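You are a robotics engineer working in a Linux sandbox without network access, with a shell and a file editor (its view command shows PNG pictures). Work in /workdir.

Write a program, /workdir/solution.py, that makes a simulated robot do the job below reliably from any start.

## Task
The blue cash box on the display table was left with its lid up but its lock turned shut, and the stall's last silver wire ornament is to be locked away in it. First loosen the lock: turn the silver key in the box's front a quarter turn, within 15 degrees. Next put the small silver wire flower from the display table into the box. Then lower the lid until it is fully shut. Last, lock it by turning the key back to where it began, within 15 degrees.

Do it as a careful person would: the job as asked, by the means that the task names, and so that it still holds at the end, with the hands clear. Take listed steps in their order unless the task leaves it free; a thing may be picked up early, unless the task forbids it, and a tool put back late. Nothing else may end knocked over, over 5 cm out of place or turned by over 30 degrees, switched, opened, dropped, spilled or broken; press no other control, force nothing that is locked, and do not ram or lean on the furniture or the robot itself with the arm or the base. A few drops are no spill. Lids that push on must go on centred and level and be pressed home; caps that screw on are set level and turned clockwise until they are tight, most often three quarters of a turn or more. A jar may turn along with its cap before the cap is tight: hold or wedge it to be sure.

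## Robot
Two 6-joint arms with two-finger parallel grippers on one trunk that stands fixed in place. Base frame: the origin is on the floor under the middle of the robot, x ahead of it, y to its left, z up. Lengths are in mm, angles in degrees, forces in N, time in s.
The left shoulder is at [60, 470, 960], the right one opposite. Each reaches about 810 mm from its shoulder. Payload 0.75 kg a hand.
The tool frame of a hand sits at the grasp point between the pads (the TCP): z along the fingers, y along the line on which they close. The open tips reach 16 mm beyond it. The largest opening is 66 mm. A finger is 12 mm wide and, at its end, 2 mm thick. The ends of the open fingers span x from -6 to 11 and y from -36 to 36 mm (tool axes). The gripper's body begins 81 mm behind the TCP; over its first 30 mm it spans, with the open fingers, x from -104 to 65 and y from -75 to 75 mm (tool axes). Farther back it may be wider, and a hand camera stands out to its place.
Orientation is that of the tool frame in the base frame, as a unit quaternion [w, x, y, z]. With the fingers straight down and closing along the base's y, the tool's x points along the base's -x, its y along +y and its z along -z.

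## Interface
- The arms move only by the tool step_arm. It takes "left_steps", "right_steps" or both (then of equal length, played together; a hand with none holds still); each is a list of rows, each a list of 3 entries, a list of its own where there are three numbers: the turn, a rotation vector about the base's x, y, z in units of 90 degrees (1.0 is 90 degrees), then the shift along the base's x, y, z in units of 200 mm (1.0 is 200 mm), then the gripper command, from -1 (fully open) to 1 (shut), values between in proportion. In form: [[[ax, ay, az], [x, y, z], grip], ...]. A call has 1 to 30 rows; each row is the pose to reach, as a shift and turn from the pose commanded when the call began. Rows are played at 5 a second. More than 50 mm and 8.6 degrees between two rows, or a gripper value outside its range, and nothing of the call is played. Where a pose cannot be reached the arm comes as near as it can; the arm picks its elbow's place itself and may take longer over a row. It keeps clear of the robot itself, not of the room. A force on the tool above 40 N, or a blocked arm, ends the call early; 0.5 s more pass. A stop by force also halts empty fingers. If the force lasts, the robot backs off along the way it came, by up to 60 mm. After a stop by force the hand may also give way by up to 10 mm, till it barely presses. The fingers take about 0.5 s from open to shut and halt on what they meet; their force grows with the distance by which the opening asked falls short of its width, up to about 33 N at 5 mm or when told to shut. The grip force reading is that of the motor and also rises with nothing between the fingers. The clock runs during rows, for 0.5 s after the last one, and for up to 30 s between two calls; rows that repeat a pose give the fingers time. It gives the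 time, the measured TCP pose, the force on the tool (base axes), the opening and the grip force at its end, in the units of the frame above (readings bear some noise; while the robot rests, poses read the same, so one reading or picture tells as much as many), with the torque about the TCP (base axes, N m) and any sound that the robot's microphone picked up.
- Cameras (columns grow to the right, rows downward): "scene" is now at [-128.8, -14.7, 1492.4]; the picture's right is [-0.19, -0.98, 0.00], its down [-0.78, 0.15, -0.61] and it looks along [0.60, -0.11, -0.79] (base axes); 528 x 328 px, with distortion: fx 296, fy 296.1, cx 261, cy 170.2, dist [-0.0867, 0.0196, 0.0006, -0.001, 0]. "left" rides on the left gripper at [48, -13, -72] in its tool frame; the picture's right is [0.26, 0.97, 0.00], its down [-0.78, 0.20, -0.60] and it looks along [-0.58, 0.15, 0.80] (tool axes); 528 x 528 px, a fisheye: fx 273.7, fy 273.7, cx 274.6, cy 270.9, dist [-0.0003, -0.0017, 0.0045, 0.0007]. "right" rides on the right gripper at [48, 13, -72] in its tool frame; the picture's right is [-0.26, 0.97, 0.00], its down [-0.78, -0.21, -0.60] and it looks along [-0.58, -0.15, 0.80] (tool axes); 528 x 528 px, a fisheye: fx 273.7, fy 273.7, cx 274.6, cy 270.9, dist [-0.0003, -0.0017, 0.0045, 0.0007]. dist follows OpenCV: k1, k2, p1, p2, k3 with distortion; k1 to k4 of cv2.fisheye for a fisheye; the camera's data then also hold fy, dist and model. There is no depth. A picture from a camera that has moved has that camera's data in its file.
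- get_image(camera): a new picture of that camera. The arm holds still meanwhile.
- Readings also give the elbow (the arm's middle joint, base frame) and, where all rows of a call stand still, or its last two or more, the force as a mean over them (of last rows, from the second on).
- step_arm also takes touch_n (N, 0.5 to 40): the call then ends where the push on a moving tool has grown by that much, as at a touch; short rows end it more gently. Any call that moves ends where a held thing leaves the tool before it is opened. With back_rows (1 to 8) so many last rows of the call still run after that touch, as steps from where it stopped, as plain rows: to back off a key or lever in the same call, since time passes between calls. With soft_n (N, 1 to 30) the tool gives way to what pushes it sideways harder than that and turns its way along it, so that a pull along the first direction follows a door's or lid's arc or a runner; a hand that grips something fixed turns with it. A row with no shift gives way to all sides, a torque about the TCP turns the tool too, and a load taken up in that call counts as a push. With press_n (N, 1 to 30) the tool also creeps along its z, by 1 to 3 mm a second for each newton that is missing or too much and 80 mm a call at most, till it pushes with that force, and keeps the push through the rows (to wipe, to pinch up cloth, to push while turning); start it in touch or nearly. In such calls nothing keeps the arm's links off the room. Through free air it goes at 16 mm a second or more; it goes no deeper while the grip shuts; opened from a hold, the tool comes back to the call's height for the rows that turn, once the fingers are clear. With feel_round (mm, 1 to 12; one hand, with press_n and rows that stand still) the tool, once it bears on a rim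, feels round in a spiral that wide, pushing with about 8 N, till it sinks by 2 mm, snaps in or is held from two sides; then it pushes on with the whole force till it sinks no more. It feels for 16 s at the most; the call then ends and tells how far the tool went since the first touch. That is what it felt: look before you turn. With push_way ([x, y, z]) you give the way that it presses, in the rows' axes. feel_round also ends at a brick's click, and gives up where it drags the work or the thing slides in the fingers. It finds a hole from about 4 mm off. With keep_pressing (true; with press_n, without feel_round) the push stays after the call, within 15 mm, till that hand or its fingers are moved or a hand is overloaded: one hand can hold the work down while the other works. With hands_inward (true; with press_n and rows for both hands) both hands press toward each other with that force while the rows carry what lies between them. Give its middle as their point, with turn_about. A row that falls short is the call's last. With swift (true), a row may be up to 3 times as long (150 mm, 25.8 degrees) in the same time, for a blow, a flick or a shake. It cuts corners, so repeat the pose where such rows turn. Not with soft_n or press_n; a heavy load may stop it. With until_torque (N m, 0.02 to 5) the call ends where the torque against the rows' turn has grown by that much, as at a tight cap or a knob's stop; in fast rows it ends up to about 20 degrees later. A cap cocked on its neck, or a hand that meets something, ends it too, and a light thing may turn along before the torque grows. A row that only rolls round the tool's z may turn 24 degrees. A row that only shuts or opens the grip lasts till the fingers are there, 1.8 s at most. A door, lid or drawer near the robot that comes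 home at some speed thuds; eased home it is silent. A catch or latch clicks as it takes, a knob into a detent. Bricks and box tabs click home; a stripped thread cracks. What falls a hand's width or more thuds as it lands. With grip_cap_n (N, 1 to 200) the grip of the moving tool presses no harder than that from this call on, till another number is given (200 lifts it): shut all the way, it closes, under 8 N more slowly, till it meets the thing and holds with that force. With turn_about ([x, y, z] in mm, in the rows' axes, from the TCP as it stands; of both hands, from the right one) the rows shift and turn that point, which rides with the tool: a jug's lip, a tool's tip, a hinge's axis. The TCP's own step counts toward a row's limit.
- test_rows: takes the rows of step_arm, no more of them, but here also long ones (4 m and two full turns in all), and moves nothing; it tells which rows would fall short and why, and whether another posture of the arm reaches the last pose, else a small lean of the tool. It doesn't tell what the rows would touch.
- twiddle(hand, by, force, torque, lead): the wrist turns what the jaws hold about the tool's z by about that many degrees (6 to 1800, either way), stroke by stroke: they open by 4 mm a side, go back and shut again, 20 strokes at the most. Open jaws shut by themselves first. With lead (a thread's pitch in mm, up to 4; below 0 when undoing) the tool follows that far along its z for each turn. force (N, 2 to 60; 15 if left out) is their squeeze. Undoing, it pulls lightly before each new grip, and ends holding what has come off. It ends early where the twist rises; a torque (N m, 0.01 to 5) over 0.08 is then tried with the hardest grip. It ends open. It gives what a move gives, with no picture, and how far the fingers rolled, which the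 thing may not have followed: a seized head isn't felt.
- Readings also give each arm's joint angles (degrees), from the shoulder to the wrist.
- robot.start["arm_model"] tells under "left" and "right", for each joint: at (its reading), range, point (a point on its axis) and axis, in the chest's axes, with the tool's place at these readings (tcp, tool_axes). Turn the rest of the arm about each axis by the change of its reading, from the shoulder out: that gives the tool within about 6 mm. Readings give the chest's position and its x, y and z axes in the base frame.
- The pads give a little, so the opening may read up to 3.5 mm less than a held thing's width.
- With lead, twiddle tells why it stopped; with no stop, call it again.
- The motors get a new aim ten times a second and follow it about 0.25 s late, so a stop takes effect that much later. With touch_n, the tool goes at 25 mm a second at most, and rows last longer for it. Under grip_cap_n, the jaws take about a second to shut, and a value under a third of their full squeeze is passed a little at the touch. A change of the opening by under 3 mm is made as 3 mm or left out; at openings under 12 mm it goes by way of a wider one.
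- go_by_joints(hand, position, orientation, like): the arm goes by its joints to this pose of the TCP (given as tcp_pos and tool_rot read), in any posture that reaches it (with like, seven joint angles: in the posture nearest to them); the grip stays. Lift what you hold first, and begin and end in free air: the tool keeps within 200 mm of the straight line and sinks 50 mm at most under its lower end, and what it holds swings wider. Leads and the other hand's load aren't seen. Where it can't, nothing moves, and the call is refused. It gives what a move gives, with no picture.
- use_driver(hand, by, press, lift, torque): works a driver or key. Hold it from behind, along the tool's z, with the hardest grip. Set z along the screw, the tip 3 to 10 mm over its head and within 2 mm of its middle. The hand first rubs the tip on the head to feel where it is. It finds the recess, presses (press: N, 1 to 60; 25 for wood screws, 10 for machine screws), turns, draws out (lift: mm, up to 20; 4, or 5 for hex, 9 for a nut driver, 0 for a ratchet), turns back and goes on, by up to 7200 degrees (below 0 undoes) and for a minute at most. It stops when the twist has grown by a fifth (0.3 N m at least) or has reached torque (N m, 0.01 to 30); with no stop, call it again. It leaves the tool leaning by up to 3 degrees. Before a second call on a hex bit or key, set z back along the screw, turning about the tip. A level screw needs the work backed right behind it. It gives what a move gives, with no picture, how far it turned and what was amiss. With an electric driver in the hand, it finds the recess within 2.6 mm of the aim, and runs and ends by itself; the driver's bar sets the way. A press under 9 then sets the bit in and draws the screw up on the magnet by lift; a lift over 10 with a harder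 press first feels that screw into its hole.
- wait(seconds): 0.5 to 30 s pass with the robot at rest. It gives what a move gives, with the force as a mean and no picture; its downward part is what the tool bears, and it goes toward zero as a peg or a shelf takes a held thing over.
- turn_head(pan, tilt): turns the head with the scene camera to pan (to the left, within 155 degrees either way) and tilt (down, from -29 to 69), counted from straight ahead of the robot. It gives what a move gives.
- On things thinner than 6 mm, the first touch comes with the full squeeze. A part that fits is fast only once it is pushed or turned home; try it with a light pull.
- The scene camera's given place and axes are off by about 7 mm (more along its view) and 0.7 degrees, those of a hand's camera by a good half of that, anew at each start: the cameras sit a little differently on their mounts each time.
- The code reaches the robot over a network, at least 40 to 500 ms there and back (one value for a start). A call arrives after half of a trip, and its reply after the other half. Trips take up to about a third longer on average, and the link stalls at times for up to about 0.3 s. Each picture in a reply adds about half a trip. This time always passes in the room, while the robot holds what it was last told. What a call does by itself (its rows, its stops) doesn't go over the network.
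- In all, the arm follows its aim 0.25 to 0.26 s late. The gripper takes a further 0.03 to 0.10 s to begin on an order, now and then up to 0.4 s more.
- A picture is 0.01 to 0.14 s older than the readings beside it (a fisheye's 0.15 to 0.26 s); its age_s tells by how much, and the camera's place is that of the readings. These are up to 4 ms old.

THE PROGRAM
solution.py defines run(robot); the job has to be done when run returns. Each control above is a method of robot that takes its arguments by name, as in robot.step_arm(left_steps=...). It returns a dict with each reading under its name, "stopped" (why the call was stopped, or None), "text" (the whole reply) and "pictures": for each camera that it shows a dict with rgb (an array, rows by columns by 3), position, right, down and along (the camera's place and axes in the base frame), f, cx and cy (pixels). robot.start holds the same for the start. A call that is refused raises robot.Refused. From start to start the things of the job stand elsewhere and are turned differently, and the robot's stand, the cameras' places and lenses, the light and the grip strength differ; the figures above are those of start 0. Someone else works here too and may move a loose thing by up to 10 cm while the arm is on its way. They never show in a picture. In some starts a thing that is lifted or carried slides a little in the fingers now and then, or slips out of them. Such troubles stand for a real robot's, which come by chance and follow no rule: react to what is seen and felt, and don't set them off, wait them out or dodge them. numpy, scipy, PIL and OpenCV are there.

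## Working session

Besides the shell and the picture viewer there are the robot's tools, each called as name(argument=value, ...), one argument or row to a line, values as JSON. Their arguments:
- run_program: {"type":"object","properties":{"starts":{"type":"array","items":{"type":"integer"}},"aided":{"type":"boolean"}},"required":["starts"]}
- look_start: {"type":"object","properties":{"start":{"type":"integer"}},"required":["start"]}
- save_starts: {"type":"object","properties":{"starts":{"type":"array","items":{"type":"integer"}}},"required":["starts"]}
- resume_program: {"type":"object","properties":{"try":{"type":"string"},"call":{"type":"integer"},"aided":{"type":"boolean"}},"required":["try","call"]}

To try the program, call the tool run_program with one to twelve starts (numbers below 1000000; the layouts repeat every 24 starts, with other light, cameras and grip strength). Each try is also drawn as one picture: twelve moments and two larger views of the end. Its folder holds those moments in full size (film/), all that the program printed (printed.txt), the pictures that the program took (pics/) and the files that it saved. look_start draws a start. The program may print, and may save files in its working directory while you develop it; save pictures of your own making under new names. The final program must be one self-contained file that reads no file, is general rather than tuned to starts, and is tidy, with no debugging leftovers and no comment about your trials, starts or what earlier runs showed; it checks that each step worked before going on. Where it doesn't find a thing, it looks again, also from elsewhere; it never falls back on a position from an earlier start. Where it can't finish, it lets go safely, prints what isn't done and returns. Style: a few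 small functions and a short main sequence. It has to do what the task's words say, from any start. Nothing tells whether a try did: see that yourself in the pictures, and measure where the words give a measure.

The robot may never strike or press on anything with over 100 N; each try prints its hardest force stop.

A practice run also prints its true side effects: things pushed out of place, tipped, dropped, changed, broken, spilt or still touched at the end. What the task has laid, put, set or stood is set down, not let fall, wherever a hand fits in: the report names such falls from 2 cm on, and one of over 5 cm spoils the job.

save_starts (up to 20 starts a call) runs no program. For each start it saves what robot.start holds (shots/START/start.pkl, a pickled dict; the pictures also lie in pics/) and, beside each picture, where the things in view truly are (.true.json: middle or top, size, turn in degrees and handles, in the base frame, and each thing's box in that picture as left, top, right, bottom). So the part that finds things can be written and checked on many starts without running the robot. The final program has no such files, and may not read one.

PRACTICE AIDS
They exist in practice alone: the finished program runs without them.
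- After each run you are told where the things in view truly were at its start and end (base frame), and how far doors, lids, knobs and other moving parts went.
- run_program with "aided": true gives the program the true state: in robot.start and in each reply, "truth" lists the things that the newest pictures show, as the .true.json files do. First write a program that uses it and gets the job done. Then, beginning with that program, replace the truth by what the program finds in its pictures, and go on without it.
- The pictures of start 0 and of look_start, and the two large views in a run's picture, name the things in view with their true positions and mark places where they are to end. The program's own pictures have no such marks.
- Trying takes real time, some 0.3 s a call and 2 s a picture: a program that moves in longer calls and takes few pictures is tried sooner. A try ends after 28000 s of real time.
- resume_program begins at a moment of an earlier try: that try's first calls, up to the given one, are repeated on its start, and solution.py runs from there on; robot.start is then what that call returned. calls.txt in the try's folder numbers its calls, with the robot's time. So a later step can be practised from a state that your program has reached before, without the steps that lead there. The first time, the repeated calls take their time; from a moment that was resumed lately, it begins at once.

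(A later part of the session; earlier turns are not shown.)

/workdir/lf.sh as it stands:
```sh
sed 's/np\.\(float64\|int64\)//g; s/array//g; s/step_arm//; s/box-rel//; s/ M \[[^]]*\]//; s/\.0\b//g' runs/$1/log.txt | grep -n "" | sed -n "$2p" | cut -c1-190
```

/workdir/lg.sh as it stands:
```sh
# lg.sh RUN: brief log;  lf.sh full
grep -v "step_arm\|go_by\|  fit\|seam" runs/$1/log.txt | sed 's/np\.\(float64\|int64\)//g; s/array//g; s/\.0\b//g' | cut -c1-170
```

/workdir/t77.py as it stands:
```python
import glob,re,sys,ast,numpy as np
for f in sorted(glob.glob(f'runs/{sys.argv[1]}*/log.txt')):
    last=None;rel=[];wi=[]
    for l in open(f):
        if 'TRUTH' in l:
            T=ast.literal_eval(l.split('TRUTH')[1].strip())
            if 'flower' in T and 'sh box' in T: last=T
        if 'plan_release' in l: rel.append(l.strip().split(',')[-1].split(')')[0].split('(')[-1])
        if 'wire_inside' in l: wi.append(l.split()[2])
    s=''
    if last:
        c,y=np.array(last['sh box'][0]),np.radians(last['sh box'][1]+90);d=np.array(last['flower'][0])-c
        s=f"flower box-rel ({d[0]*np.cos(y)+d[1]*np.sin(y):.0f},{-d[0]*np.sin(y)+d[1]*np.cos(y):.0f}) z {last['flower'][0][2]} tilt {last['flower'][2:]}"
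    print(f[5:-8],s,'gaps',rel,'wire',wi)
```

run_program(
  starts=[313,321,329,325,326,322,315,328,331,334,335,320],
  aided=true,
)

```text
start 313: the program ran to its end; ended at 156 s after 102 calls; force stops 0; side effects: none; picture: runs/028_start313/film.png
truly, at the start (base frame, mm): cash box key middle [481.0, 111.0, 774.0], turned to 0.0 degrees (shut 0.0, open 90.0); wire flower middle [526.0, -170.0, 762.0], turned 5.0 degrees; cash box middle [569.0, 124.0, 768.0], turned -80.0 degrees; cash box lid middle [696.0, 145.0, 874.0], turned to 105.0 degrees (shut 0.0, open 105.0); potted scarlet roses middle [585.0, 409.0, 813.0], turned -90.0 degrees; green flower card middle [775.0, 289.0, 1019.0], turned -90.0 degrees; potted pink roses middle [538.0, -250.0, 814.0], turned -90.0 degrees; pink flower card middle [799.0, 231.0, 1107.0], turned -90.0 degrees; purple flower card middle [775.0, 289.0, 1220.0], turned -90.0 degrees
truly, at the end (base frame, mm): cash box key middle [482.0, 106.0, 774.0], turned to 0.0 degrees (shut 0.0, open 90.0); cash box middle [569.0, 121.0, 768.0], turned -79.0 degrees; cash box lid middle [566.0, 121.0, 816.0], turned to -0.0 degrees (shut 0.0, open 105.0); potted pink roses middle [538.0, -250.0, 814.0], turned -90.0 degrees; black loop flower middle [563.0, -513.0, 836.0], turned -89.0 degrees; contact card bundle middle [561.0, -389.0, 773.0], turned -104.0 degrees; picture sign middle [614.0, -402.0, 826.0], turned -104.0 degrees; potted scarlet roses middle [585.0, 409.0, 813.0], turned -90.0 degrees; business card stand middle [561.0, -389.0, 760.0], turned -104.0 degrees
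truly, parts that move: cash box key turns from 0 (shut) to 90 (open) degrees: 0 at the start, 0 to 90 on the way, 0 at the end; cash box lid turns from 0 (shut) to 105 (open) degrees: 105 at the start, -0 to 105 on the way, -0 at the end; card spinner carousel turns from 0 (shut) to 360 (open) degrees: 0 at the start, 0 to 0 on the way, 0 at the end

start 321: the program ran to its end; ended at 181 s after 103 calls; force stops 0; side effects: none; picture: runs/028_start321/film.png
truly, at the start (base frame, mm): cash box key middle [508.0, 77.0, 774.0], turned to 0.0 degrees (shut 0.0, open 90.0); wire flower middle [559.0, -94.0, 762.0], turned 92.0 degrees; cash box middle [593.0, 103.0, 768.0], turned -72.0 degrees; cash box lid middle [715.0, 144.0, 874.0], turned to 105.0 degrees (shut 0.0, open 105.0); potted scarlet roses middle [585.0, 409.0, 813.0], turned -90.0 degrees; green flower card middle [775.0, 289.0, 1019.0], turned -90.0 degrees; potted pink roses middle [538.0, -250.0, 814.0], turned -90.0 degrees; pink flower card middle [799.0, 231.0, 1107.0], turned -90.0 degrees; purple flower card middle [775.0, 289.0, 1220.0], turned -90.0 degrees
truly, at the end (base frame, mm): cash box key middle [508.0, 72.0, 774.0], turned to 0.0 degrees (shut 0.0, open 90.0); cash box middle [592.0, 101.0, 768.0], turned -70.0 degrees; cash box lid middle [588.0, 99.0, 816.0], turned to -0.0 degrees (shut 0.0, open 105.0); potted pink roses middle [538.0, -250.0, 814.0], turned -90.0 degrees; black loop flower middle [563.0, -513.0, 836.0], turned -89.0 degrees; contact card bundle middle [561.0, -389.0, 773.0], turned -104.0 degrees; picture sign middle [614.0, -402.0, 826.0], turned -104.0 degrees; potted scarlet roses middle [585.0, 409.0, 813.0], turned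 -90.0 degrees; business card stand middle [561.0, -389.0, 760.0], turned -104.0 degrees
truly, parts that move: cash box key turns from 0 (shut) to 90 (open) degrees: 0 at the start, 0 to 89.9 on the way, 0 at the end; cash box lid turns from 0 (shut) to 105 (open) degrees: 105 at the start, -0 to 105 on the way, -0 at the end; card spinner carousel turns from 0 (shut) to 360 (open) degrees: 0 at the start, 0 to 0 on the way, 0 at the end

start 329: the program ran to its end; ended at 213 s after 115 calls; force stops 0; side effects: none; picture: runs/028_start329/film.png
truly, at the start (base frame, mm): wire flower middle [528.0, -153.0, 762.0], turned 118.0 degrees; cash box middle [586.0, 95.0, 768.0], turned -70.0 degrees; cash box lid middle [707.0, 139.0, 874.0], turned to 105.0 degrees (shut 0.0, open 105.0); potted pink roses middle [538.0, -250.0, 814.0], turned -90.0 degrees
truly, at the end (base frame, mm): cash box key middle [577.0, 18.0, 774.0], turned to 0.5 degrees (shut 0.0, open 90.0); cash box middle [652.0, 66.0, 768.0], turned -56.0 degrees; cash box lid middle [649.0, 64.0, 816.0], turned to -0.0 degrees (shut 0.0, open 105.0); potted pink roses middle [538.0, -250.0, 814.0], turned -90.0 degrees; black loop flower middle [564.0, -513.0, 836.0], turned -89.0 degrees; contact card bundle middle [562.0, -389.0, 773.0], turned -104.0 degrees; picture sign middle [614.0, -402.0, 826.0], turned -104.0 degrees; potted scarlet roses middle [585.0, 409.0, 813.0], turned -90.0 degrees; business card stand middle [562.0, -389.0, 760.0], turned -104.0 degrees
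truly, parts that move: cash box lid turns from 0 (shut) to 105 (open) degrees: 105 at the start, -0 to 105 on the way, -0 at the end; cash box key turns from 0 (shut) to 90 (open) degrees: 0 at the start, 0 to 89.7 on the way, 0.5 at the end; card spinner carousel turns from 0 (shut) to 360 (open) degrees: 0 at the start, 0 to 0 on the way, 0 at the end
Unlocking the box: the box has been moved

start 325: the program ran to its end; ended at 160 s after 110 calls; force stops 0; side effects: none; picture: runs/028_start325/film.png
truly, at the start (base frame, mm): cash box key middle [502.0, 117.0, 774.0], turned to 0.0 degrees (shut 0.0, open 90.0); wire flower middle [557.0, -111.0, 762.0], turned 89.0 degrees; cash box middle [586.0, 145.0, 768.0], turned -70.0 degrees; cash box lid middle [707.0, 189.0, 874.0], turned to 105.0 degrees (shut 0.0, open 105.0); potted pink roses middle [538.0, -200.0, 814.0], turned -90.0 degrees
truly, at the end (base frame, mm): cash box key middle [501.0, 111.0, 774.0], turned to 0.0 degrees (shut 0.0, open 90.0); cash box middle [585.0, 142.0, 768.0], turned -68.0 degrees; cash box lid middle [581.0, 140.0, 816.0], turned to -0.0 degrees (shut 0.0, open 105.0); black loop flower middle [563.0, -463.0, 836.0], turned -89.0 degrees; potted pink roses middle [538.0, -200.0, 814.0], turned -90.0 degrees; contact card bundle middle [561.0, -339.0, 773.0], turned -104.0 degrees; picture sign middle [614.0, -352.0, 826.0], turned -104.0 degrees; business card stand middle [561.0, -339.0, 760.0], turned -104.0 degrees; potted scarlet roses middle [585.0, 459.0, 813.0], turned -90.0 degrees
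truly, parts that move: cash box key turns from 0 (shut) to 90 (open) degrees: 0 at the start, 0 to 90 on the way, 0 at the end; cash box lid turns from 0 (shut) to 105 (open) degrees: 105 at the start, -0 to 105 on the way, -0 at the end; card spinner carousel turns from 0 (shut) to 360 (open) degrees: 0 at the start, 0 to 0 on the way, 0 at the end

start 326: the program ran to its end; ended at 180 s after 106 calls; force stops 0; side effects: none; picture: runs/028_start326/film.png
truly, at the start (base frame, mm): wire flower middle [564.0, -121.0, 762.0], turned 132.0 degrees; cash box middle [586.0, 95.0, 768.0], turned -70.0 degrees; cash box lid middle [707.0, 139.0, 874.0], turned to 105.0 degrees (shut 0.0, open 105.0); potted pink roses middle [538.0, -250.0, 814.0], turned -90.0 degrees
truly, at the end (base frame, mm): cash box key middle [502.0, 65.0, 774.0], turned to 0.0 degrees (shut 0.0, open 90.0); cash box middle [586.0, 94.0, 768.0], turned -69.0 degrees; cash box lid middle [582.0, 93.0, 816.0], turned to -0.0 degrees (shut 0.0, open 105.0); potted pink roses middle [538.0, -250.0, 814.0], turned -90.0 degrees; black loop flower middle [563.0, -513.0, 836.0], turned -89.0 degrees; contact card bundle middle [561.0, -389.0, 773.0], turned -104.0 degrees; picture sign middle [614.0, -402.0, 826.0], turned -104.0 degrees; potted scarlet roses middle [585.0, 409.0, 813.0], turned -90.0 degrees; business card stand middle [561.0, -389.0, 760.0], turned -104.0 degrees
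truly, parts that move: cash box lid turns from 0 (shut) to 105 (open) degrees: 105 at the start, -0 to 105 on the way, -0 at the end; cash box key turns from 0 (shut) to 90 (open) degrees: 0 at the start, 0 to 89.6 on the way, 0 at the end; card spinner carousel turns from 0 (shut) to 360 (open) degrees: 0 at the start, 0 to 0 on the way, 0 at the end

start 322: the program ran to its end; ended at 177 s after 117 calls; force stops 0; side effects: none; picture: runs/028_start322/film.png
truly, at the start (base frame, mm): cash box key middle [502.0, 67.0, 774.0], turned to 0.0 degrees (shut 0.0, open 90.0); wire flower middle [524.0, -152.0, 762.0], turned -94.0 degrees; cash box middle [586.0, 95.0, 768.0], turned -70.0 degrees; cash box lid middle [707.0, 139.0, 874.0], turned to 105.0 degrees (shut 0.0, open 105.0); potted pink roses middle [538.0, -250.0, 814.0], turned -90.0 degrees
truly, at the end (base frame, mm): cash box middle [633.0, 19.0, 768.0], turned -59.0 degrees; cash box lid middle [630.0, 17.0, 816.0], turned to -0.0 degrees (shut 0.0, open 105.0); potted pink roses middle [538.0, -250.0, 814.0], turned -90.0 degrees; black loop flower middle [563.0, -513.0, 836.0], turned -89.0 degrees; contact card bundle middle [561.0, -389.0, 773.0], turned -104.0 degrees; picture sign middle [614.0, -402.0, 826.0], turned -104.0 degrees; potted scarlet roses middle [585.0, 409.0, 813.0], turned -90.0 degrees; business card stand middle [561.0, -389.0, 760.0], turned -104.0 degrees
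truly, parts that move: cash box key turns from 0 (shut) to 90 (open) degrees: 0 at the start, 0 to 89.7 on the way, 0 at the end; cash box lid turns from 0 (shut) to 105 (open) degrees: 105 at the start, 0 to 105 on the way, -0 at the end; card spinner carousel turns from 0 (shut) to 360 (open) degrees: 0 at the start, 0 to 0 on the way, 0 at the end
Unlocking the box: the box has been moved

start 315: the program ran to its end; ended at 164 s after 105 calls; force stops 0; side effects: none; picture: runs/028_start315/film.png
truly, at the start (base frame, mm): cash box key middle [500.0, 27.0, 774.0], turned to 0.0 degrees (shut 0.0, open 90.0); wire flower middle [533.0, -164.0, 762.0], turned 12.0 degrees; cash box middle [582.0, 60.0, 768.0], turned -66.0 degrees; cash box lid middle [700.0, 112.0, 874.0], turned to 105.0 degrees (shut 0.0, open 105.0); potted pink roses middle [538.0, -350.0, 814.0], turned -90.0 degrees
truly, at the end (base frame, mm): cash box middle [581.0, 59.0, 768.0], turned -66.0 degrees; cash box lid middle [578.0, 58.0, 816.0], turned to -0.0 degrees (shut 0.0, open 105.0); potted pink roses middle [538.0, -350.0, 814.0], turned -90.0 degrees; potted scarlet roses middle [585.0, 309.0, 813.0], turned -90.0 degrees; contact card bundle middle [561.0, -489.0, 773.0], turned -104.0 degrees; picture sign middle [614.0, -502.0, 826.0], turned -104.0 degrees
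truly, parts that move: cash box key turns from 0 (shut) to 90 (open) degrees: 0 at the start, 0 to 90 on the way, 1.1 at the end; cash box lid turns from 0 (shut) to 105 (open) degrees: 105 at the start, -0 to 105 on the way, -0 at the end; card spinner carousel turns from 0 (shut) to 360 (open) degrees: 0 at the start, 0 to 0 on the way, 0 at the end

start 328: the program ran to its end; ended at 187 s after 109 calls; force stops 0; side effects: none; picture: runs/028_start328/film.png
truly, at the start (base frame, mm): cash box key middle [481.0, 130.0, 774.0], turned to 0.0 degrees (shut 0.0, open 90.0); wire flower middle [530.0, -74.0, 762.0], turned -66.0 degrees; cash box middle [568.0, 147.0, 768.0], turned -78.0 degrees; cash box lid middle [694.0, 174.0, 874.0], turned to 105.0 degrees (shut 0.0, open 105.0); potted pink roses middle [538.0, -250.0, 814.0], turned -90.0 degrees
truly, at the end (base frame, mm): cash box key middle [482.0, 128.0, 774.0], turned to 0.1 degrees (shut 0.0, open 90.0); cash box middle [569.0, 146.0, 768.0], turned -77.0 degrees; cash box lid middle [565.0, 145.0, 816.0], turned to -0.0 degrees (shut 0.0, open 105.0); potted pink roses middle [538.0, -250.0, 814.0], turned -90.0 degrees; black loop flower middle [563.0, -513.0, 836.0], turned -89.0 degrees; contact card bundle middle [561.0, -389.0, 773.0], turned -104.0 degrees; picture sign middle [614.0, -402.0, 826.0], turned -104.0 degrees; business card stand middle [561.0, -389.0, 760.0], turned -104.0 degrees; potted scarlet roses middle [585.0, 409.0, 813.0], turned -90.0 degrees
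truly, parts that move: cash box key turns from 0 (shut) to 90 (open) degrees: 0 at the start, 0 to 90 on the way, 0.1 at the end; cash box lid turns from 0 (shut) to 105 (open) degrees: 105 at the start, -0 to 105 on the way, -0 at the end; card spinner carousel turns from 0 (shut) to 360 (open) degrees: 0 at the start, 0 to 0 on the way, 0 at the end

start 331: the program ran to its end; ended at 158 s after 106 calls; force stops 0; side effects: none; picture: runs/028_start331/film.png
truly, at the start (base frame, mm): cash box key middle [500.0, 120.0, 774.0], turned to 0.0 degrees (shut 0.0, open 90.0); wire flower middle [569.0, -99.0, 762.0], turned 92.0 degrees; cash box middle [582.0, 155.0, 768.0], turned -66.0 degrees; cash box lid middle [699.0, 208.0, 874.0], turned to 105.0 degrees (shut 0.0, open 105.0); potted pink roses middle [538.0, -200.0, 814.0], turned -90.0 degrees
truly, at the end (base frame, mm): cash box key middle [499.0, 116.0, 774.0], turned to 0.0 degrees (shut 0.0, open 90.0); cash box middle [580.0, 152.0, 768.0], turned -64.0 degrees; cash box lid middle [577.0, 151.0, 816.0], turned to -0.0 degrees (shut 0.0, open 105.0); black loop flower middle [563.0, -463.0, 836.0], turned -89.0 degrees; potted pink roses middle [538.0, -200.0, 814.0], turned -90.0 degrees; contact card bundle middle [561.0, -339.0, 773.0], turned -104.0 degrees; picture sign middle [614.0, -352.0, 826.0], turned -104.0 degrees; business card stand middle [561.0, -339.0, 760.0], turned -104.0 degrees; potted scarlet roses middle [585.0, 459.0, 813.0], turned -90.0 degrees; small clear bottle middle [584.0, -488.0, 789.0], turned -90.0 degrees
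truly, parts that move: cash box key turns from 0 (shut) to 90 (open) degrees: 0 at the start, 0 to 90 on the way, 0 at the end; cash box lid turns from 0 (shut) to 105 (open) degrees: 105 at the start, -0 to 105 on the way, -0 at the end; card spinner carousel turns from 0 (shut) to 360 (open) degrees: 0 at the start, 0 to 0 on the way, 0 at the end

start 334: the program ran to its end; ended at 235 s after 150 calls; force stops 0; side effects: none; picture: runs/028_start334/film.png
truly, at the start (base frame, mm): cash box key middle [502.0, 117.0, 774.0], turned to 0.0 degrees (shut 0.0, open 90.0); wire flower middle [592.0, -64.0, 762.0], turned -63.0 degrees; cash box middle [586.0, 145.0, 768.0], turned -70.0 degrees; cash box lid middle [707.0, 189.0, 874.0], turned to 105.0 degrees (shut 0.0, open 105.0); potted pink roses middle [538.0, -200.0, 814.0], turned -90.0 degrees
truly, at the end (base frame, mm): cash box key middle [501.0, 115.0, 774.0], turned to 0.0 degrees (shut 0.0, open 90.0); cash box middle [585.0, 145.0, 768.0], turned -69.0 degrees; cash box lid middle [582.0, 143.0, 816.0], turned to -0.0 degrees (shut 0.0, open 105.0); black loop flower middle [564.0, -463.0, 836.0], turned -89.0 degrees; potted pink roses middle [542.0, -212.0, 814.0], turned -99.0 degrees; contact card bundle middle [562.0, -339.0, 773.0], turned -104.0 degrees; picture sign middle [614.0, -352.0, 826.0], turned -104.0 degrees; business card stand middle [562.0, -339.0, 760.0], turned -104.0 degrees; potted scarlet roses middle [585.0, 459.0, 813.0], turned -90.0 degrees
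truly, parts that move: cash box key turns from 0 (shut) to 90 (open) degrees: 0 at the start, 0 to 89.7 on the way, 0 at the end; cash box lid turns from 0 (shut) to 105 (open) degrees: 105 at the start, -0 to 105 on the way, -0 at the end; card spinner carousel turns from 0 (shut) to 360 (open) degrees: 0 at the start, 0 to 0 on the way, 0 at the end
Putting the flower in: the flower is not where it was
Putting the flower in: the flower is not in the box yet

start 335: the program ran to its end; ended at 262 s after 141 calls; force stops 0; side effects: none; picture: runs/028_start335/film.png
truly, at the start (base frame, mm): cash box key middle [566.0, 51.0, 774.0], turned to 0.0 degrees (shut 0.0, open 90.0); wire flower middle [609.0, -102.0, 762.0], turned -111.0 degrees; cash box middle [641.0, 97.0, 768.0], turned -57.0 degrees; cash box lid middle [749.0, 168.0, 874.0], turned to 105.0 degrees (shut 0.0, open 105.0)
truly, at the end (base frame, mm): cash box key middle [565.0, 47.0, 774.0], turned to 0.0 degrees (shut 0.0, open 90.0); cash box middle [640.0, 95.0, 768.0], turned -56.0 degrees; cash box lid middle [637.0, 93.0, 816.0], turned to -0.0 degrees (shut 0.0, open 105.0); potted pink roses middle [588.0, -249.0, 814.0], turned -96.0 degrees; black loop flower middle [613.0, -513.0, 836.0], turned -89.0 degrees; contact card bundle middle [611.0, -389.0, 773.0], turned -104.0 degrees; picture sign middle [664.0, -402.0, 826.0], turned -104.0 degrees
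truly, parts that move: cash box key turns from 0 (shut) to 90 (open) degrees: 0 at the start, 0 to 89.6 on the way, 0 at the end; cash box lid turns from 0 (shut) to 105 (open) degrees: 105 at the start, -0 to 105 on the way, -0 at the end; card spinner carousel turns from 0 (shut) to 360 (open) degrees: 0 at the start, 0 to 0 on the way, 0 at the end
Putting the flower in: the flower is not where it was
Putting the flower in: the flower is not in the box yet

start 320: the program ran to its end; ended at 142 s after 103 calls; force stops 0; side effects: none; picture: runs/028_start320/film.png
truly, at the start (base frame, mm): cash box key middle [502.0, 67.0, 774.0], turned to 0.0 degrees (shut 0.0, open 90.0); wire flower middle [569.0, -119.0, 762.0], turned 74.0 degrees; cash box middle [586.0, 95.0, 768.0], turned -70.0 degrees; cash box lid middle [707.0, 139.0, 874.0], turned to 105.0 degrees (shut 0.0, open 105.0); potted pink roses middle [538.0, -250.0, 814.0], turned -90.0 degrees
truly, at the end (base frame, mm): cash box key middle [502.0, 62.0, 774.0], turned to 0.0 degrees (shut 0.0, open 90.0); cash box middle [585.0, 92.0, 768.0], turned -69.0 degrees; cash box lid middle [582.0, 91.0, 816.0], turned to -0.0 degrees (shut 0.0, open 105.0); potted pink roses middle [538.0, -250.0, 814.0], turned -90.0 degrees; black loop flower middle [563.0, -513.0, 836.0], turned -89.0 degrees; contact card bundle middle [561.0, -389.0, 773.0], turned -104.0 degrees; picture sign middle [614.0, -402.0, 826.0], turned -104.0 degrees; potted scarlet roses middle [585.0, 409.0, 813.0], turned -90.0 degrees; business card stand middle [561.0, -389.0, 760.0], turned -104.0 degrees
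truly, parts that move: cash box key turns from 0 (shut) to 90 (open) degrees: 0 at the start, 0 to 89.7 on the way, 0 at the end; cash box lid turns from 0 (shut) to 105 (open) degrees: 105 at the start, -0 to 105 on the way, -0 at the end; card spinner carousel turns from 0 (shut) to 360 (open) degrees: 0 at the start, 0 to 0 on the way, 0 at the end
```

```bash
cd /workdir && python t77.py 028; grep -c thud runs/028*/log.txt | tr '\n' ' '; echo; sh lg.sh 028_start334 | sed -n '/not where/,/wire_inside/p' | head -70;  sh lg.sh 028_start335 | sed -n '/not where/,/not in the box/p' | head -50
```

```text
028_start313 flower box-rel (-42,-73) z 764.0 tilt [0] gaps ['1.0'] wire ['435']
028_start315 flower box-rel (-17,-77) z 764.0 tilt [0] gaps ['1.0'] wire ['502']
028_start320 flower box-rel (-35,-82) z 764.0 tilt [0] gaps ['5.5'] wire ['361']
028_start321 flower box-rel (-32,-78) z 764.0 tilt [0] gaps ['2.5'] wire ['395']
028_start322 flower box-rel (-31,-81) z 764.0 tilt [0] gaps ['5.5'] wire ['469']
028_start325 flower box-rel (-30,-82) z 764.0 tilt [0] gaps ['17.5'] wire ['425']
028_start326 flower box-rel (-30,-79) z 764.0 tilt [0] gaps ['1.0'] wire ['501']
028_start328 flower box-rel (-26,-72) z 764.0 tilt [0] gaps ['5.5'] wire ['393']
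028_start329 flower box-rel (-33,-78) z 764.0 tilt [0] gaps ['11.5'] wire ['429']
028_start331 flower box-rel (-20,-82) z 764.0 tilt [0] gaps ['11.5'] wire ['447']
028_start334 flower box-rel (-14,67) z 764.0 tilt [0] gaps ['19.0', '1.0'] wire ['513']
028_start335 flower box-rel (-40,-89) z 764.0 tilt [0] gaps ['23.5', '19.0'] wire ['449']
runs/028_start313/log.txt:0 runs/028_start315/log.txt:0 runs/028_start320/log.txt:0 runs/028_start321/log.txt:0 runs/028_start322/log.txt:0 runs/028_start325/log.txt:0 runs/028_start326/log.txt:0 runs/028_start328/log.txt:0 runs/028_start329/log.txt:0 runs/028_start331/log.txt:0 runs/028_start334/log.txt:0 runs/028_start335/log.txt:0 
MSG Putting the flower in: the flower is not where it was
  locate [585.  149.1 740. ] 20.3 105 (1.3s)
  photo 10
    TRUTH {'ox key': [89.1], 'flower': [[575, -154, 762], -63, 0], 'sh box': [[585, 146, 768], -70, 0], 'ox lid': [105], ' roses': [[585, 459, 813], -90, 0]}
  > find_flower (([ 575.8, -149.5,  740. ]), -64, 1, 0.8) (1.9s)
  photo 11
    TRUTH {'ox key': [89.1], 'flower': [[575, -154, 762], -63, 0], 'sh box': [[585, 146, 768], -70, 0], 'ox lid': [105], ' roses': [[538, -200, 814], -90, 0]}
  clutter 1890 3
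  > plan_pick [-38.   48.   53.6] (0.5s)
  photo 12
    TRUTH {'ox key': [89.1], 'flower': [[575, -154, 762], -63, 0], 'sh box': [[585, 146, 768], -70, 0], 'ox lid': [105], ' roses': [[538, -200, 814], -90, 0]}
  > find_flower (([ 579.1, -151.2,  737. ]), -64, 1, 0.78) (0.2s)
  photo 13
    TRUTH {'ox key': [89.1], 'flower': [[575, -154, 762], -63, 0], 'sh box': [[585, 146, 768], -70, 0], 'ox lid': [105], ' roses': [[539, -200, 814], -90, 0]}
  > find_flower (([ 576.2, -149.5,  743. ]), -64, 1, 0.83) (0.2s)
  photo 14
    TRUTH {'ox key': [89.1], 'flower': [[575, -154, 762], -63, 0], 'sh box': [[585, 146, 768], -70, 0], 'ox lid': [105], ' roses': [[546, -213, 815], -96, 4]}
  > find_flower (([ 574.5, -149.5,  746. ]), -64, 1, 0.87) (0.2s)
  > plan_release (([561.3,  39.1, 795.9]), 39, 43, (19)) (2.6s)
  > plan_aside 16 (5.4s)
  photo 15
    TRUTH {'ox key': [89.1], 'flower': [[541, -66, 763], -23, 1], 'sh box': [[585, 146, 768], -70, 0], 'ox lid': [105], ' roses': [[542, -212, 814], -99, 0]}
MSG Putting the flower in: the flower is not in the box yet
  locate [584.9 148.9 740. ] 20.3 105 (1.4s)
  photo 16
    TRUTH {'ox key': [89.1], 'flower': [[541, -66, 762], -23, 0], 'sh box': [[585, 146, 768], -70, 0], 'ox lid': [105], ' roses': [[542, -212, 814], -99, 0]}
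  > find_flower (([541. , -62.5, 740. ]), -23, 1, 0.86) (1.9s)
  photo 17
    TRUTH {'ox key': [89.1], 'flower': [[541, -66, 762], -23, 0], 'sh box': [[585, 146, 768], -70, 0], 'ox lid': [105], ' roses': [[542, -212, 814], -99, 0]}
  clutter 1691 3
  > plan_pick [-28.  42.  41.] (0.3s)
  photo 18
    TRUTH {'ox key': [89.1], 'flower': [[541, -66, 762], -23, 0], 'sh box': [[585, 146, 768], -70, 0], 'ox lid': [105], ' roses': [[542, -212, 814], -99, 0]}
  > find_flower (([530.7, -68.8, 731. ]), -22, 1, 0.83) (0.2s)
  photo 19
    TRUTH {'ox key': [89.1], 'flower': [[541, -66, 762], -23, 0], 'sh box': [[585, 146, 768], -70, 0], 'ox lid': [105], ' roses': [[542, -212, 814], -99, 0]}
  > find_flower (([533.7, -68.8, 731. ]), -19, 1, 0.85) (0.2s)
  photo 20
    TRUTH {'ox key': [89.1], 'flower': [[541, -66, 762], -23, 0], 'sh box': [[585, 146, 768], -70, 0], 'ox lid': [105], ' roses': [[542, -212, 814], -99, 0]}
  > find_flower (([536.2, -67.3, 737. ]), -23, 1, 0.88) (0.2s)
  > plan_release (([544.3, 205. , 780. ]), 9, 42, (1)) (0.9s)
  photo 21
    TRUTH {'ox key': [89.1], 'flower': [[532, 205, 871], 13, 3], 'sh box': [[585, 146, 768], -70, 0], 'ox lid': [105], ' roses': [[542, -212, 814], -99, 0]}
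  photo 22
    TRUTH {'ox key': [89.1], 'flower': [[556, 202, 834], 12, 3], 'sh box': [[585, 146, 768], -70, 0], 'ox lid': [105], ' roses': [[542, -212, 814], -99, 0]}
  photo 23
    TRUTH {'ox key': [89.1], 'flower': [[556, 200, 775], 12, 2], 'sh box': [[585, 146, 768], -70, 0], 'ox lid': [105], ' roses': [[542, -212, 814], -99, 0]}
  photo 24
    TRUTH {'ox key': [89.1], 'flower': [[548, 204, 764], 12, 0], 'sh box': [[585, 146, 768], -70, 0], 'ox lid': [105], ' roses': [[542, -212, 814], -99, 0]}
  > wire_inside 513 (0.0s)
MSG Putting the flower in: the flower is not where it was
  locate [634.1 104.  740. ] 32.6 105 (1.4s)
  photo 10
    TRUTH {'ox key': [89.1], 'flower': [[633, -173, 762], -121, 0], 'sh box': [[641, 97, 768], -57, 0], 'ox lid': [105], ' roses': [[588, -250, 814], -90, 0]}
  > find_flower (([ 622.9, -164.9,  740. ]), -120, 1, 0.79) (1.9s)
  photo 11
    TRUTH {'ox key': [89.1], 'flower': [[633, -173, 762], -121, 0], 'sh box': [[641, 97, 768], -57, 0], 'ox lid': [105], ' roses': [[588, -250, 814], -90, 0]}
  clutter 1586 3
  > plan_pick [-26.  42.  66.] (0.4s)
  photo 12
    TRUTH {'ox key': [89.1], 'flower': [[633, -173, 762], -121, 0], 'sh box': [[641, 97, 768], -57, 0], 'ox lid': [105], ' roses': [[588, -250, 814], -90, 0]}
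  > find_flower (([ 628.6, -165.8,  734. ]), -120, 1, 0.79) (0.2s)
  photo 13
    TRUTH {'ox key': [89.1], 'flower': [[633, -173, 762], -121, 0], 'sh box': [[641, 97, 768], -57, 0], 'ox lid': [105], ' roses': [[588, -250, 814], -90, 0]}
  > find_flower (([ 623.7, -165.2,  740. ]), -124, 1, 0.85) (0.2s)
  photo 14
    TRUTH {'ox key': [89.1], 'flower': [[633, -173, 762], -121, 0], 'sh box': [[641, 97, 768], -57, 0], 'ox lid': [105], ' roses': [[591, -253, 814], -93, 3]}
  > find_flower (([ 624.7, -165.2,  740. ]), -120, 1, 0.87) (0.2s)
  > plan_release (([625.2,   8.6, 796.9]), 35, 35, (23.5)) (2.9s)
  > plan_aside None (5.2s)
  > plan_aside 40 (5.5s)
  photo 15
    TRUTH {'ox key': [89.1], 'flower': [[599, -139, 768], -82, 2], 'sh box': [[641, 97, 768], -57, 0], 'ox lid': [105], ' roses': [[592, -252, 815], -95, 4]}
MSG Putting the flower in: the flower is not in the box yet
```

```bash
cd /workdir && ls && cat mk.sh && wc -l dev/*.py && ls runs | tail -15
```

```text
dev
dev_v1
dev_v2
dev_v3
dev_v4
fingerfit.pkl
fingerobs.pkl
fm.pkl
fm2.pkl
keyset.pkl
kin.py
lf.sh
lg.sh
mk.sh
mkset.py
mont.py
moves.py
o1
o2
picks.py
pics
reg.pkl
runs
set.pkl
shots
show_truth.py
solution.py
start0
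sub.py
t1.py
t10.py
t11.py
t12.py
t13.py
t14.py
t15.py
t16.py
t17.py
t18.py
t19.py
t2.py
t20.py
t21.py
t22.py
t23.py
t24.py
t25.py
t26.py
t27.py
t28.py
t29.py
t3.py
t30.py
t31.py
t32.py
t33.py
t34.py
t35.py
t36.py
t37.py
t38.py
t39.py
t4.py
t40.py
t41.py
t42.py
t43.py
t44.py
t45.py
t46.py
t47.py
t48.py
t49.py
t5.py
t50.py
t51.py
t52.py
t53.py
t54.py
t55.py
t56.py
t6.py
t60.py
t61.py
t62.py
t63.py
t64.py
t65.py
t66.py
t67.py
t68.py
t69.py
t7.py
t70.py
t71.py
t72.py
t73.py
t74.py
t75.py
t76.py
t77.py
t78.py
t79.py
t8.py
t80.py
t81.py
t82.py
t9.py
view
vox.pkl
# mk.sh [final]: builds solution.py
if [ "$1" = final ]; then cat dev/a_geom.py dev/b_pic.py dev/c_find.py dev/d_arm.py dev/e_plan.py dev/f_main.py > solution.py
else cat dev/a_geom.py dev/b_pic.py dev/c_find.py dev/d_arm.py dev/e_plan.py dev/f_main.py dev/dbg.py $1 > solution.py; fi
  147 dev/a_geom.py
  303 dev/b_pic.py
   87 dev/c_find.py
  282 dev/d_arm.py
  186 dev/d_arm_old.py
   86 dev/dbg.py
    8 dev/e0.py
   30 dev/e1.py
   11 dev/e2.py
   19 dev/e3.py
    7 dev/e4.py
   28 dev/e5.py
   10 dev/e6.py
   15 dev/e7.py
  209 dev/e_plan.py
  238 dev/f_main.py
   23 dev/hk1.py
   16 dev/hk2.py
    9 dev/hk3.py
    4 dev/hk4.py
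   44 dev/lib0.py
   18 dev/tl.py
   52 dev/vis0.py
 1832 total
027_start302
027_start305
027_start309
028_start313
028_start315
028_start320
028_start321
028_start322
028_start325
028_start326
028_start328
028_start329
028_start331
028_start334
028_start335
```

```bash
cd /workdir && cat dev/e_plan.py
```

```text
# ---------------------------------------------------------------- choosing how to reach

def gripper_blocks(opening):
    """The low and the high corners of blocks that enclose the gripper, in the tool frame."""
    blocks = list(GRIPPER_BLOCKS)
    cuts = [16.5, 11, 5, -1, -7, -13, -20, -28, -37, -46, -70]
    for front, back in zip(cuts, cuts[1:]):
        low, high, thickness = (np.interp(back, FINGER_SECTIONS[:, 0], size) for size in FINGER_SECTIONS.T[1:])
        for y in (opening / 2, -opening / 2 - thickness):
            blocks.append([[low, y, back], [high, y + thickness, front]])
    return np.array(blocks, float).transpose(1, 0, 2)


def gaps(tool, blocks, points):
    """How far each of the points is from the gripper at this pose, up to the margin."""
    local, found = apply(inverse(tool), points), np.full(len(points), MARGIN)
    near = ((local > blocks[0].min(axis=0) - MARGIN) & (local < blocks[1].max(axis=0) + MARGIN)).all(axis=1)
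    outside = np.maximum(np.maximum(blocks[0] - local[near, None], local[near, None] - blocks[1]), 0)
    found[near] = np.linalg.norm(outside, axis=2).min(axis=1, initial=MARGIN)
    return found


def clearance(tool, blocks, points):
    """How far the gripper is from the nearest of the points, or from the table."""
    bottom = tool[2, 3] + (blocks * tool[2, :3]).min(axis=0).sum(axis=1).min()
    return min(gaps(tool, blocks, points).min(), bottom - TABLE_Z)


def crowding(path, blocks, points):
    """A measure of how many of the points come how near to the gripper on its path."""
    nearest = np.min([gaps(step, blocks, points) for step in path], axis=0)
    return np.log1p(((1 - nearest / MARGIN) ** 2).sum())


def raised(tool, height):
    return pose(height * Z) @ tool


def drawn_back(tool, way):
    return tool @ pose(-way * Z)


def camera_up(tip, bearing, pitch):
    """The tool's pose with the fingertips at this point, closing level, and its camera on top."""
    return pose(tip, tool_axes(heading(bearing, pitch), Z)) @ pose(-TIP)


def ease(hand, path, enough):
    """A merit for the room that the joints have on the path; it falls steeply where they have none."""
    room = max(hand.room_along(path), -20)
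    return min(room, enough) + 20 * min(room - 1, 0)


def best_of(ways, merit, trouble):
    merits = [merit(*way) for way in ways]
    if max(merits) == -np.inf:
        raise Failure(trouble)
    return ways[int(np.argmax(merits))]


def cheapest(cost, bounds, guess):
    low, high = np.transpose(bounds)
    return differential_evolution(lambda way: cost(*way), bounds, x0=np.clip(guess, low + 0.1, high - 0.1),
                                  popsize=8, maxiter=24, seed=0, polish=False).x


def key_grip(box, angle, yaw, pitch):
    """The pose that pinches the key's bow when it is turned by this angle."""
    along, face = heading(yaw, pitch), turn(-X * angle) @ Y
    return box.pose @ pose(KEY - 29 * X, tool_axes(along, np.cross(along, face))) @ pose(-11 * Z)


def plan_key(hands, box, goal):
    """The hand, and its pose at the key, with which it has the most room to turn the key to the goal."""
    def merit(hand, flip, yaw, pitch):
        grip = key_grip(box, box.key + flip, yaw, pitch)
        rolls = box.key - np.linspace(90 - goal, goal + (22 if goal else -22), 3)
        room = hand.room_along([drawn_back(grip, 80)] + [grip @ pose(axes=turn(Z * roll)) for roll in rolls])
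        awkward = np.interp(yaw, [-48, -32, 0, 8], [24, 6.5, 0, 4]) + 0.3 * (pitch - 39) + flip / 60
        over_the_table = max(abs(bearing_of(grip[:3, 2])) - 30, 0)
        return min(room, 9) - awkward - 0.5 * over_the_table if room > 1 else -np.inf

    ways = list(product(hands, (0, 180), range(-48, 9, 8), (39, 45)))  # from farther right, the key would jam
    hand, flip, yaw, pitch = best_of(ways, merit, "the key is out of reach")
    return hand, key_grip(box, box.key + flip, yaw, pitch)


def view_of(hand, spot):
    """A pose from which the hand's camera looks down on this spot of the table, or None."""
    for bearing in -hand.side * np.array([10, 25, 40, -10, -25]):
        view = pose(spot - 110 * heading(bearing) + 200 * Z, tool_axes(heading(bearing, 55), Z))
        if hand.room_along([view]) > 2:
            return view
    return None


def hold_point(rest):
    """Where the flower is pinched: by its head where it stands, by the top of its foot where it lies."""
    return max(apply(rest, [[0, 0, 27], [0, 13, 0], [0, -13, 0]]), key=lambda point: point[2])


def across(rest, bearing):
    """By how much the flower's flat lies across the fingers."""
    return abs((bearing_of(rest[:3, 0]) - bearing + 90) % 180 - 90)


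def flower_grip(rest, bearing, pitch):
    """The pose that takes the flower: high up where it swings flat between the fingers, else at its widest."""
    ahead, up = (6, 0) if across(rest, bearing) < 55 else (10, -6)
    return camera_up(hold_point(rest) + ahead * heading(bearing) + up * Z, bearing, pitch)


def flower_approach(grip):
    return [raised(drawn_back(grip, 90), 90), drawn_back(grip, 90), drawn_back(grip, 45), grip]


def awkwardness(rest, bearing):
    return np.interp(across(rest, bearing), [25, 45, 60], [0, 1.5, 6])


def hold_merit(hand, rest, obstacles, bearing, pitch, opening):
    grip = flower_grip(rest, bearing, pitch)
    path = flower_approach(grip) + [raised(grip, 35), raised(grip, 70)]
    awkward = awkwardness(rest, bearing) + 0.1 * abs(pitch - 52) + 0.02 * (OPENING - opening)
    return ease(hand, path, 4) - 3 * crowding(path, gripper_blocks(opening), obstacles) - awkward


def plan_pick(hand, rest, obstacles):
    """The bearing, pitch and opening with which the hand can take the flower and keep clear of all else, or None."""
    ways = [(bearing, pitch, opening) for bearing in hand.side * np.arange(-40, 57, 6) for pitch in (42, 48, 56, 65)
            if hand.room_along(flower_approach(flower_grip(rest, bearing, pitch))) > 0.5
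            for opening in {OPENING, min(OPENING, 38 + 0.6 * across(rest, bearing))}]
    return max(ways, key=lambda way: hold_merit(hand, rest, obstacles, *way), default=None)


def plan_release(hand, box, grip, rest):
    """The pose that lets go of the flower as near to the box's floor as the hand can get, and how far above it."""
    blocks, rim = gripper_blocks(hand.opening + LET_GO), apply(box.pose, block_edges(box_blocks(None))[0])
    foot = np.append(hold_point(rest)[:2], spot_under(rest)[2])
    held_pitch, held_foot = np.degrees(np.arcsin(-grip[2, 2])), apply(inverse(grip), foot) * [1, 0, 1]

    def lowest(x, y, bearing, tilt):
        axes, sine = tool_axes(heading(hand.side * bearing, held_pitch - tilt), Z), np.sin(np.radians(tilt))
        spot = apply(box.pose, [x, hand.side * y, FLOOR + FOOT_RADIUS * abs(sine)])
        tool, gap = pose(spot + FLOWER_MIDDLE[2] * sine * heading(hand.side * bearing) - axes @ held_foot, axes), 1.0
        for step in (24, 12, 6, 3, 1.5):
            gap += step * (clearance(raised(tool, gap + step - 1.5), blocks, rim) < 1)
        return raised(tool, gap), gap

    def cost(x, y, bearing, tilt):
        tool, gap = lowest(x, y, bearing, tilt)
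        to_wall = min(x - BOX_LOW[0], BOX_HIGH[1] - y, 42)
        return gap + 0.3 * abs(tilt) - 0.3 * to_wall - 1.5 * ease(hand, [tool, raised(tool, 65 - gap)], 7)

    bounds = [(-56, 0), (58, 96), (-42, 25), (-14, min(22, held_pitch - 30))]
    tool, gap = lowest(*cheapest(cost, bounds, [-55, 95, -30, held_pitch - 42]))
    return tool, gap if hand.room_along([tool, raised(tool, 65 - gap)]) > 0 else np.inf


def plan_aside(hand, taker, box, grip, rest, obstacles):
    """The move of the held flower over the table after which the taker can get a good hold of it, or None."""
    start, options = spot_under(rest), []
    nearest = min(box.front, start[0]) - start[0]
    for spot in start + np.mgrid[nearest:nearest + 80:25, -180:181:15, 0:1].reshape(3, -1).T:
        if box.distance_to(spot) < 45:
            continue
        holds = {bearing: hold_merit(taker, flower_at_rest(spot, bearing, 0), obstacles, bearing, 48, 56)
                 for bearing in taker.side * np.arange(-40, 41, 8)}
        for twist in range(-64, 65, 8):
            move = pose(spot, turn(Z * twist)) @ pose(-start)
            merit = max(hold - awkwardness(move @ rest, bearing) for bearing, hold in holds.items())
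            options.append((merit - 0.005 * distance(grip, move @ grip), move))
    blocks = np.concatenate([gripper_blocks(hand.opening + LET_GO), np.array(FLOWER_BLOCK)[:, None]], axis=1)
    bearable = crowding([raised(grip, 10)], blocks, obstacles) + 1
    for merit, move in sorted(options, key=lambda option: -option[0]):
        path = [raised(step, 10) for step in in_steps([grip, move @ grip], 25)]
        if merit > -2 and hand.room_along(path) > 1 and crowding(path, blocks, obstacles) < bearable:
            return move
    return None


def lid_grip(box, angle, inset, y, yaw, pitch):
    """The pose with the lid between the open fingers, by inset within its free edge."""
    lid, along = lid_pose(angle), heading(yaw, pitch)
    edge = apply(lid, [LID_LOW[0] + inset, y, LID_HIGH[2] / 2])
    return box.pose @ pose(edge, tool_axes(along, np.cross(lid[:3, 2], along))) @ pose([0, -2, 14])


def lid_arc(box, first, last_yaw):
    """The poses that draw the lid over by its corner and lower it on one finger, which slides under its lip."""
    inset, y, yaw, pitch = first
    knots = np.array([[15, 0, LIP_HOLD, last_yaw, 30], [45, 0, LIP_HOLD, min(last_yaw, -15), 42],
                      [80, 7, y - 5, 0.8 * yaw, max(pitch, 45)], [LID_OPEN, inset, y, yaw, pitch]])
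    return [lid_grip(box, angle, *(np.interp(angle, knots[:, 0], column) for column in knots.T[1:]))
            for angle in np.linspace(box.lid, 15, 13)]


def plan_lid(hand, box):
    """The way to hold the lid at first, and the hand's last yaw, with which the hand can lower it."""
    def merit(first, last_yaw):
        arc = lid_arc(box, first, last_yaw)
        room = hand.room_along([drawn_back(arc[0], 100)] + arc)
        return min(room, 7) + 0.12 * (first[2] + last_yaw) if room > -4 else -np.inf

    firsts = [(13, 95, -20, 55), (13, 102, -30, 48), (14, 108, -40, 40), (16, 110, -50, 32), (20, 112, -45, 25),
              (20, 112, -60, 25), (24, 114, -55, 10), (20, 116, -70, 15)]
    return best_of(list(product(firsts, (-5, -18, -28, -36, -44, -50))), merit, "the lid is out of reach")
```

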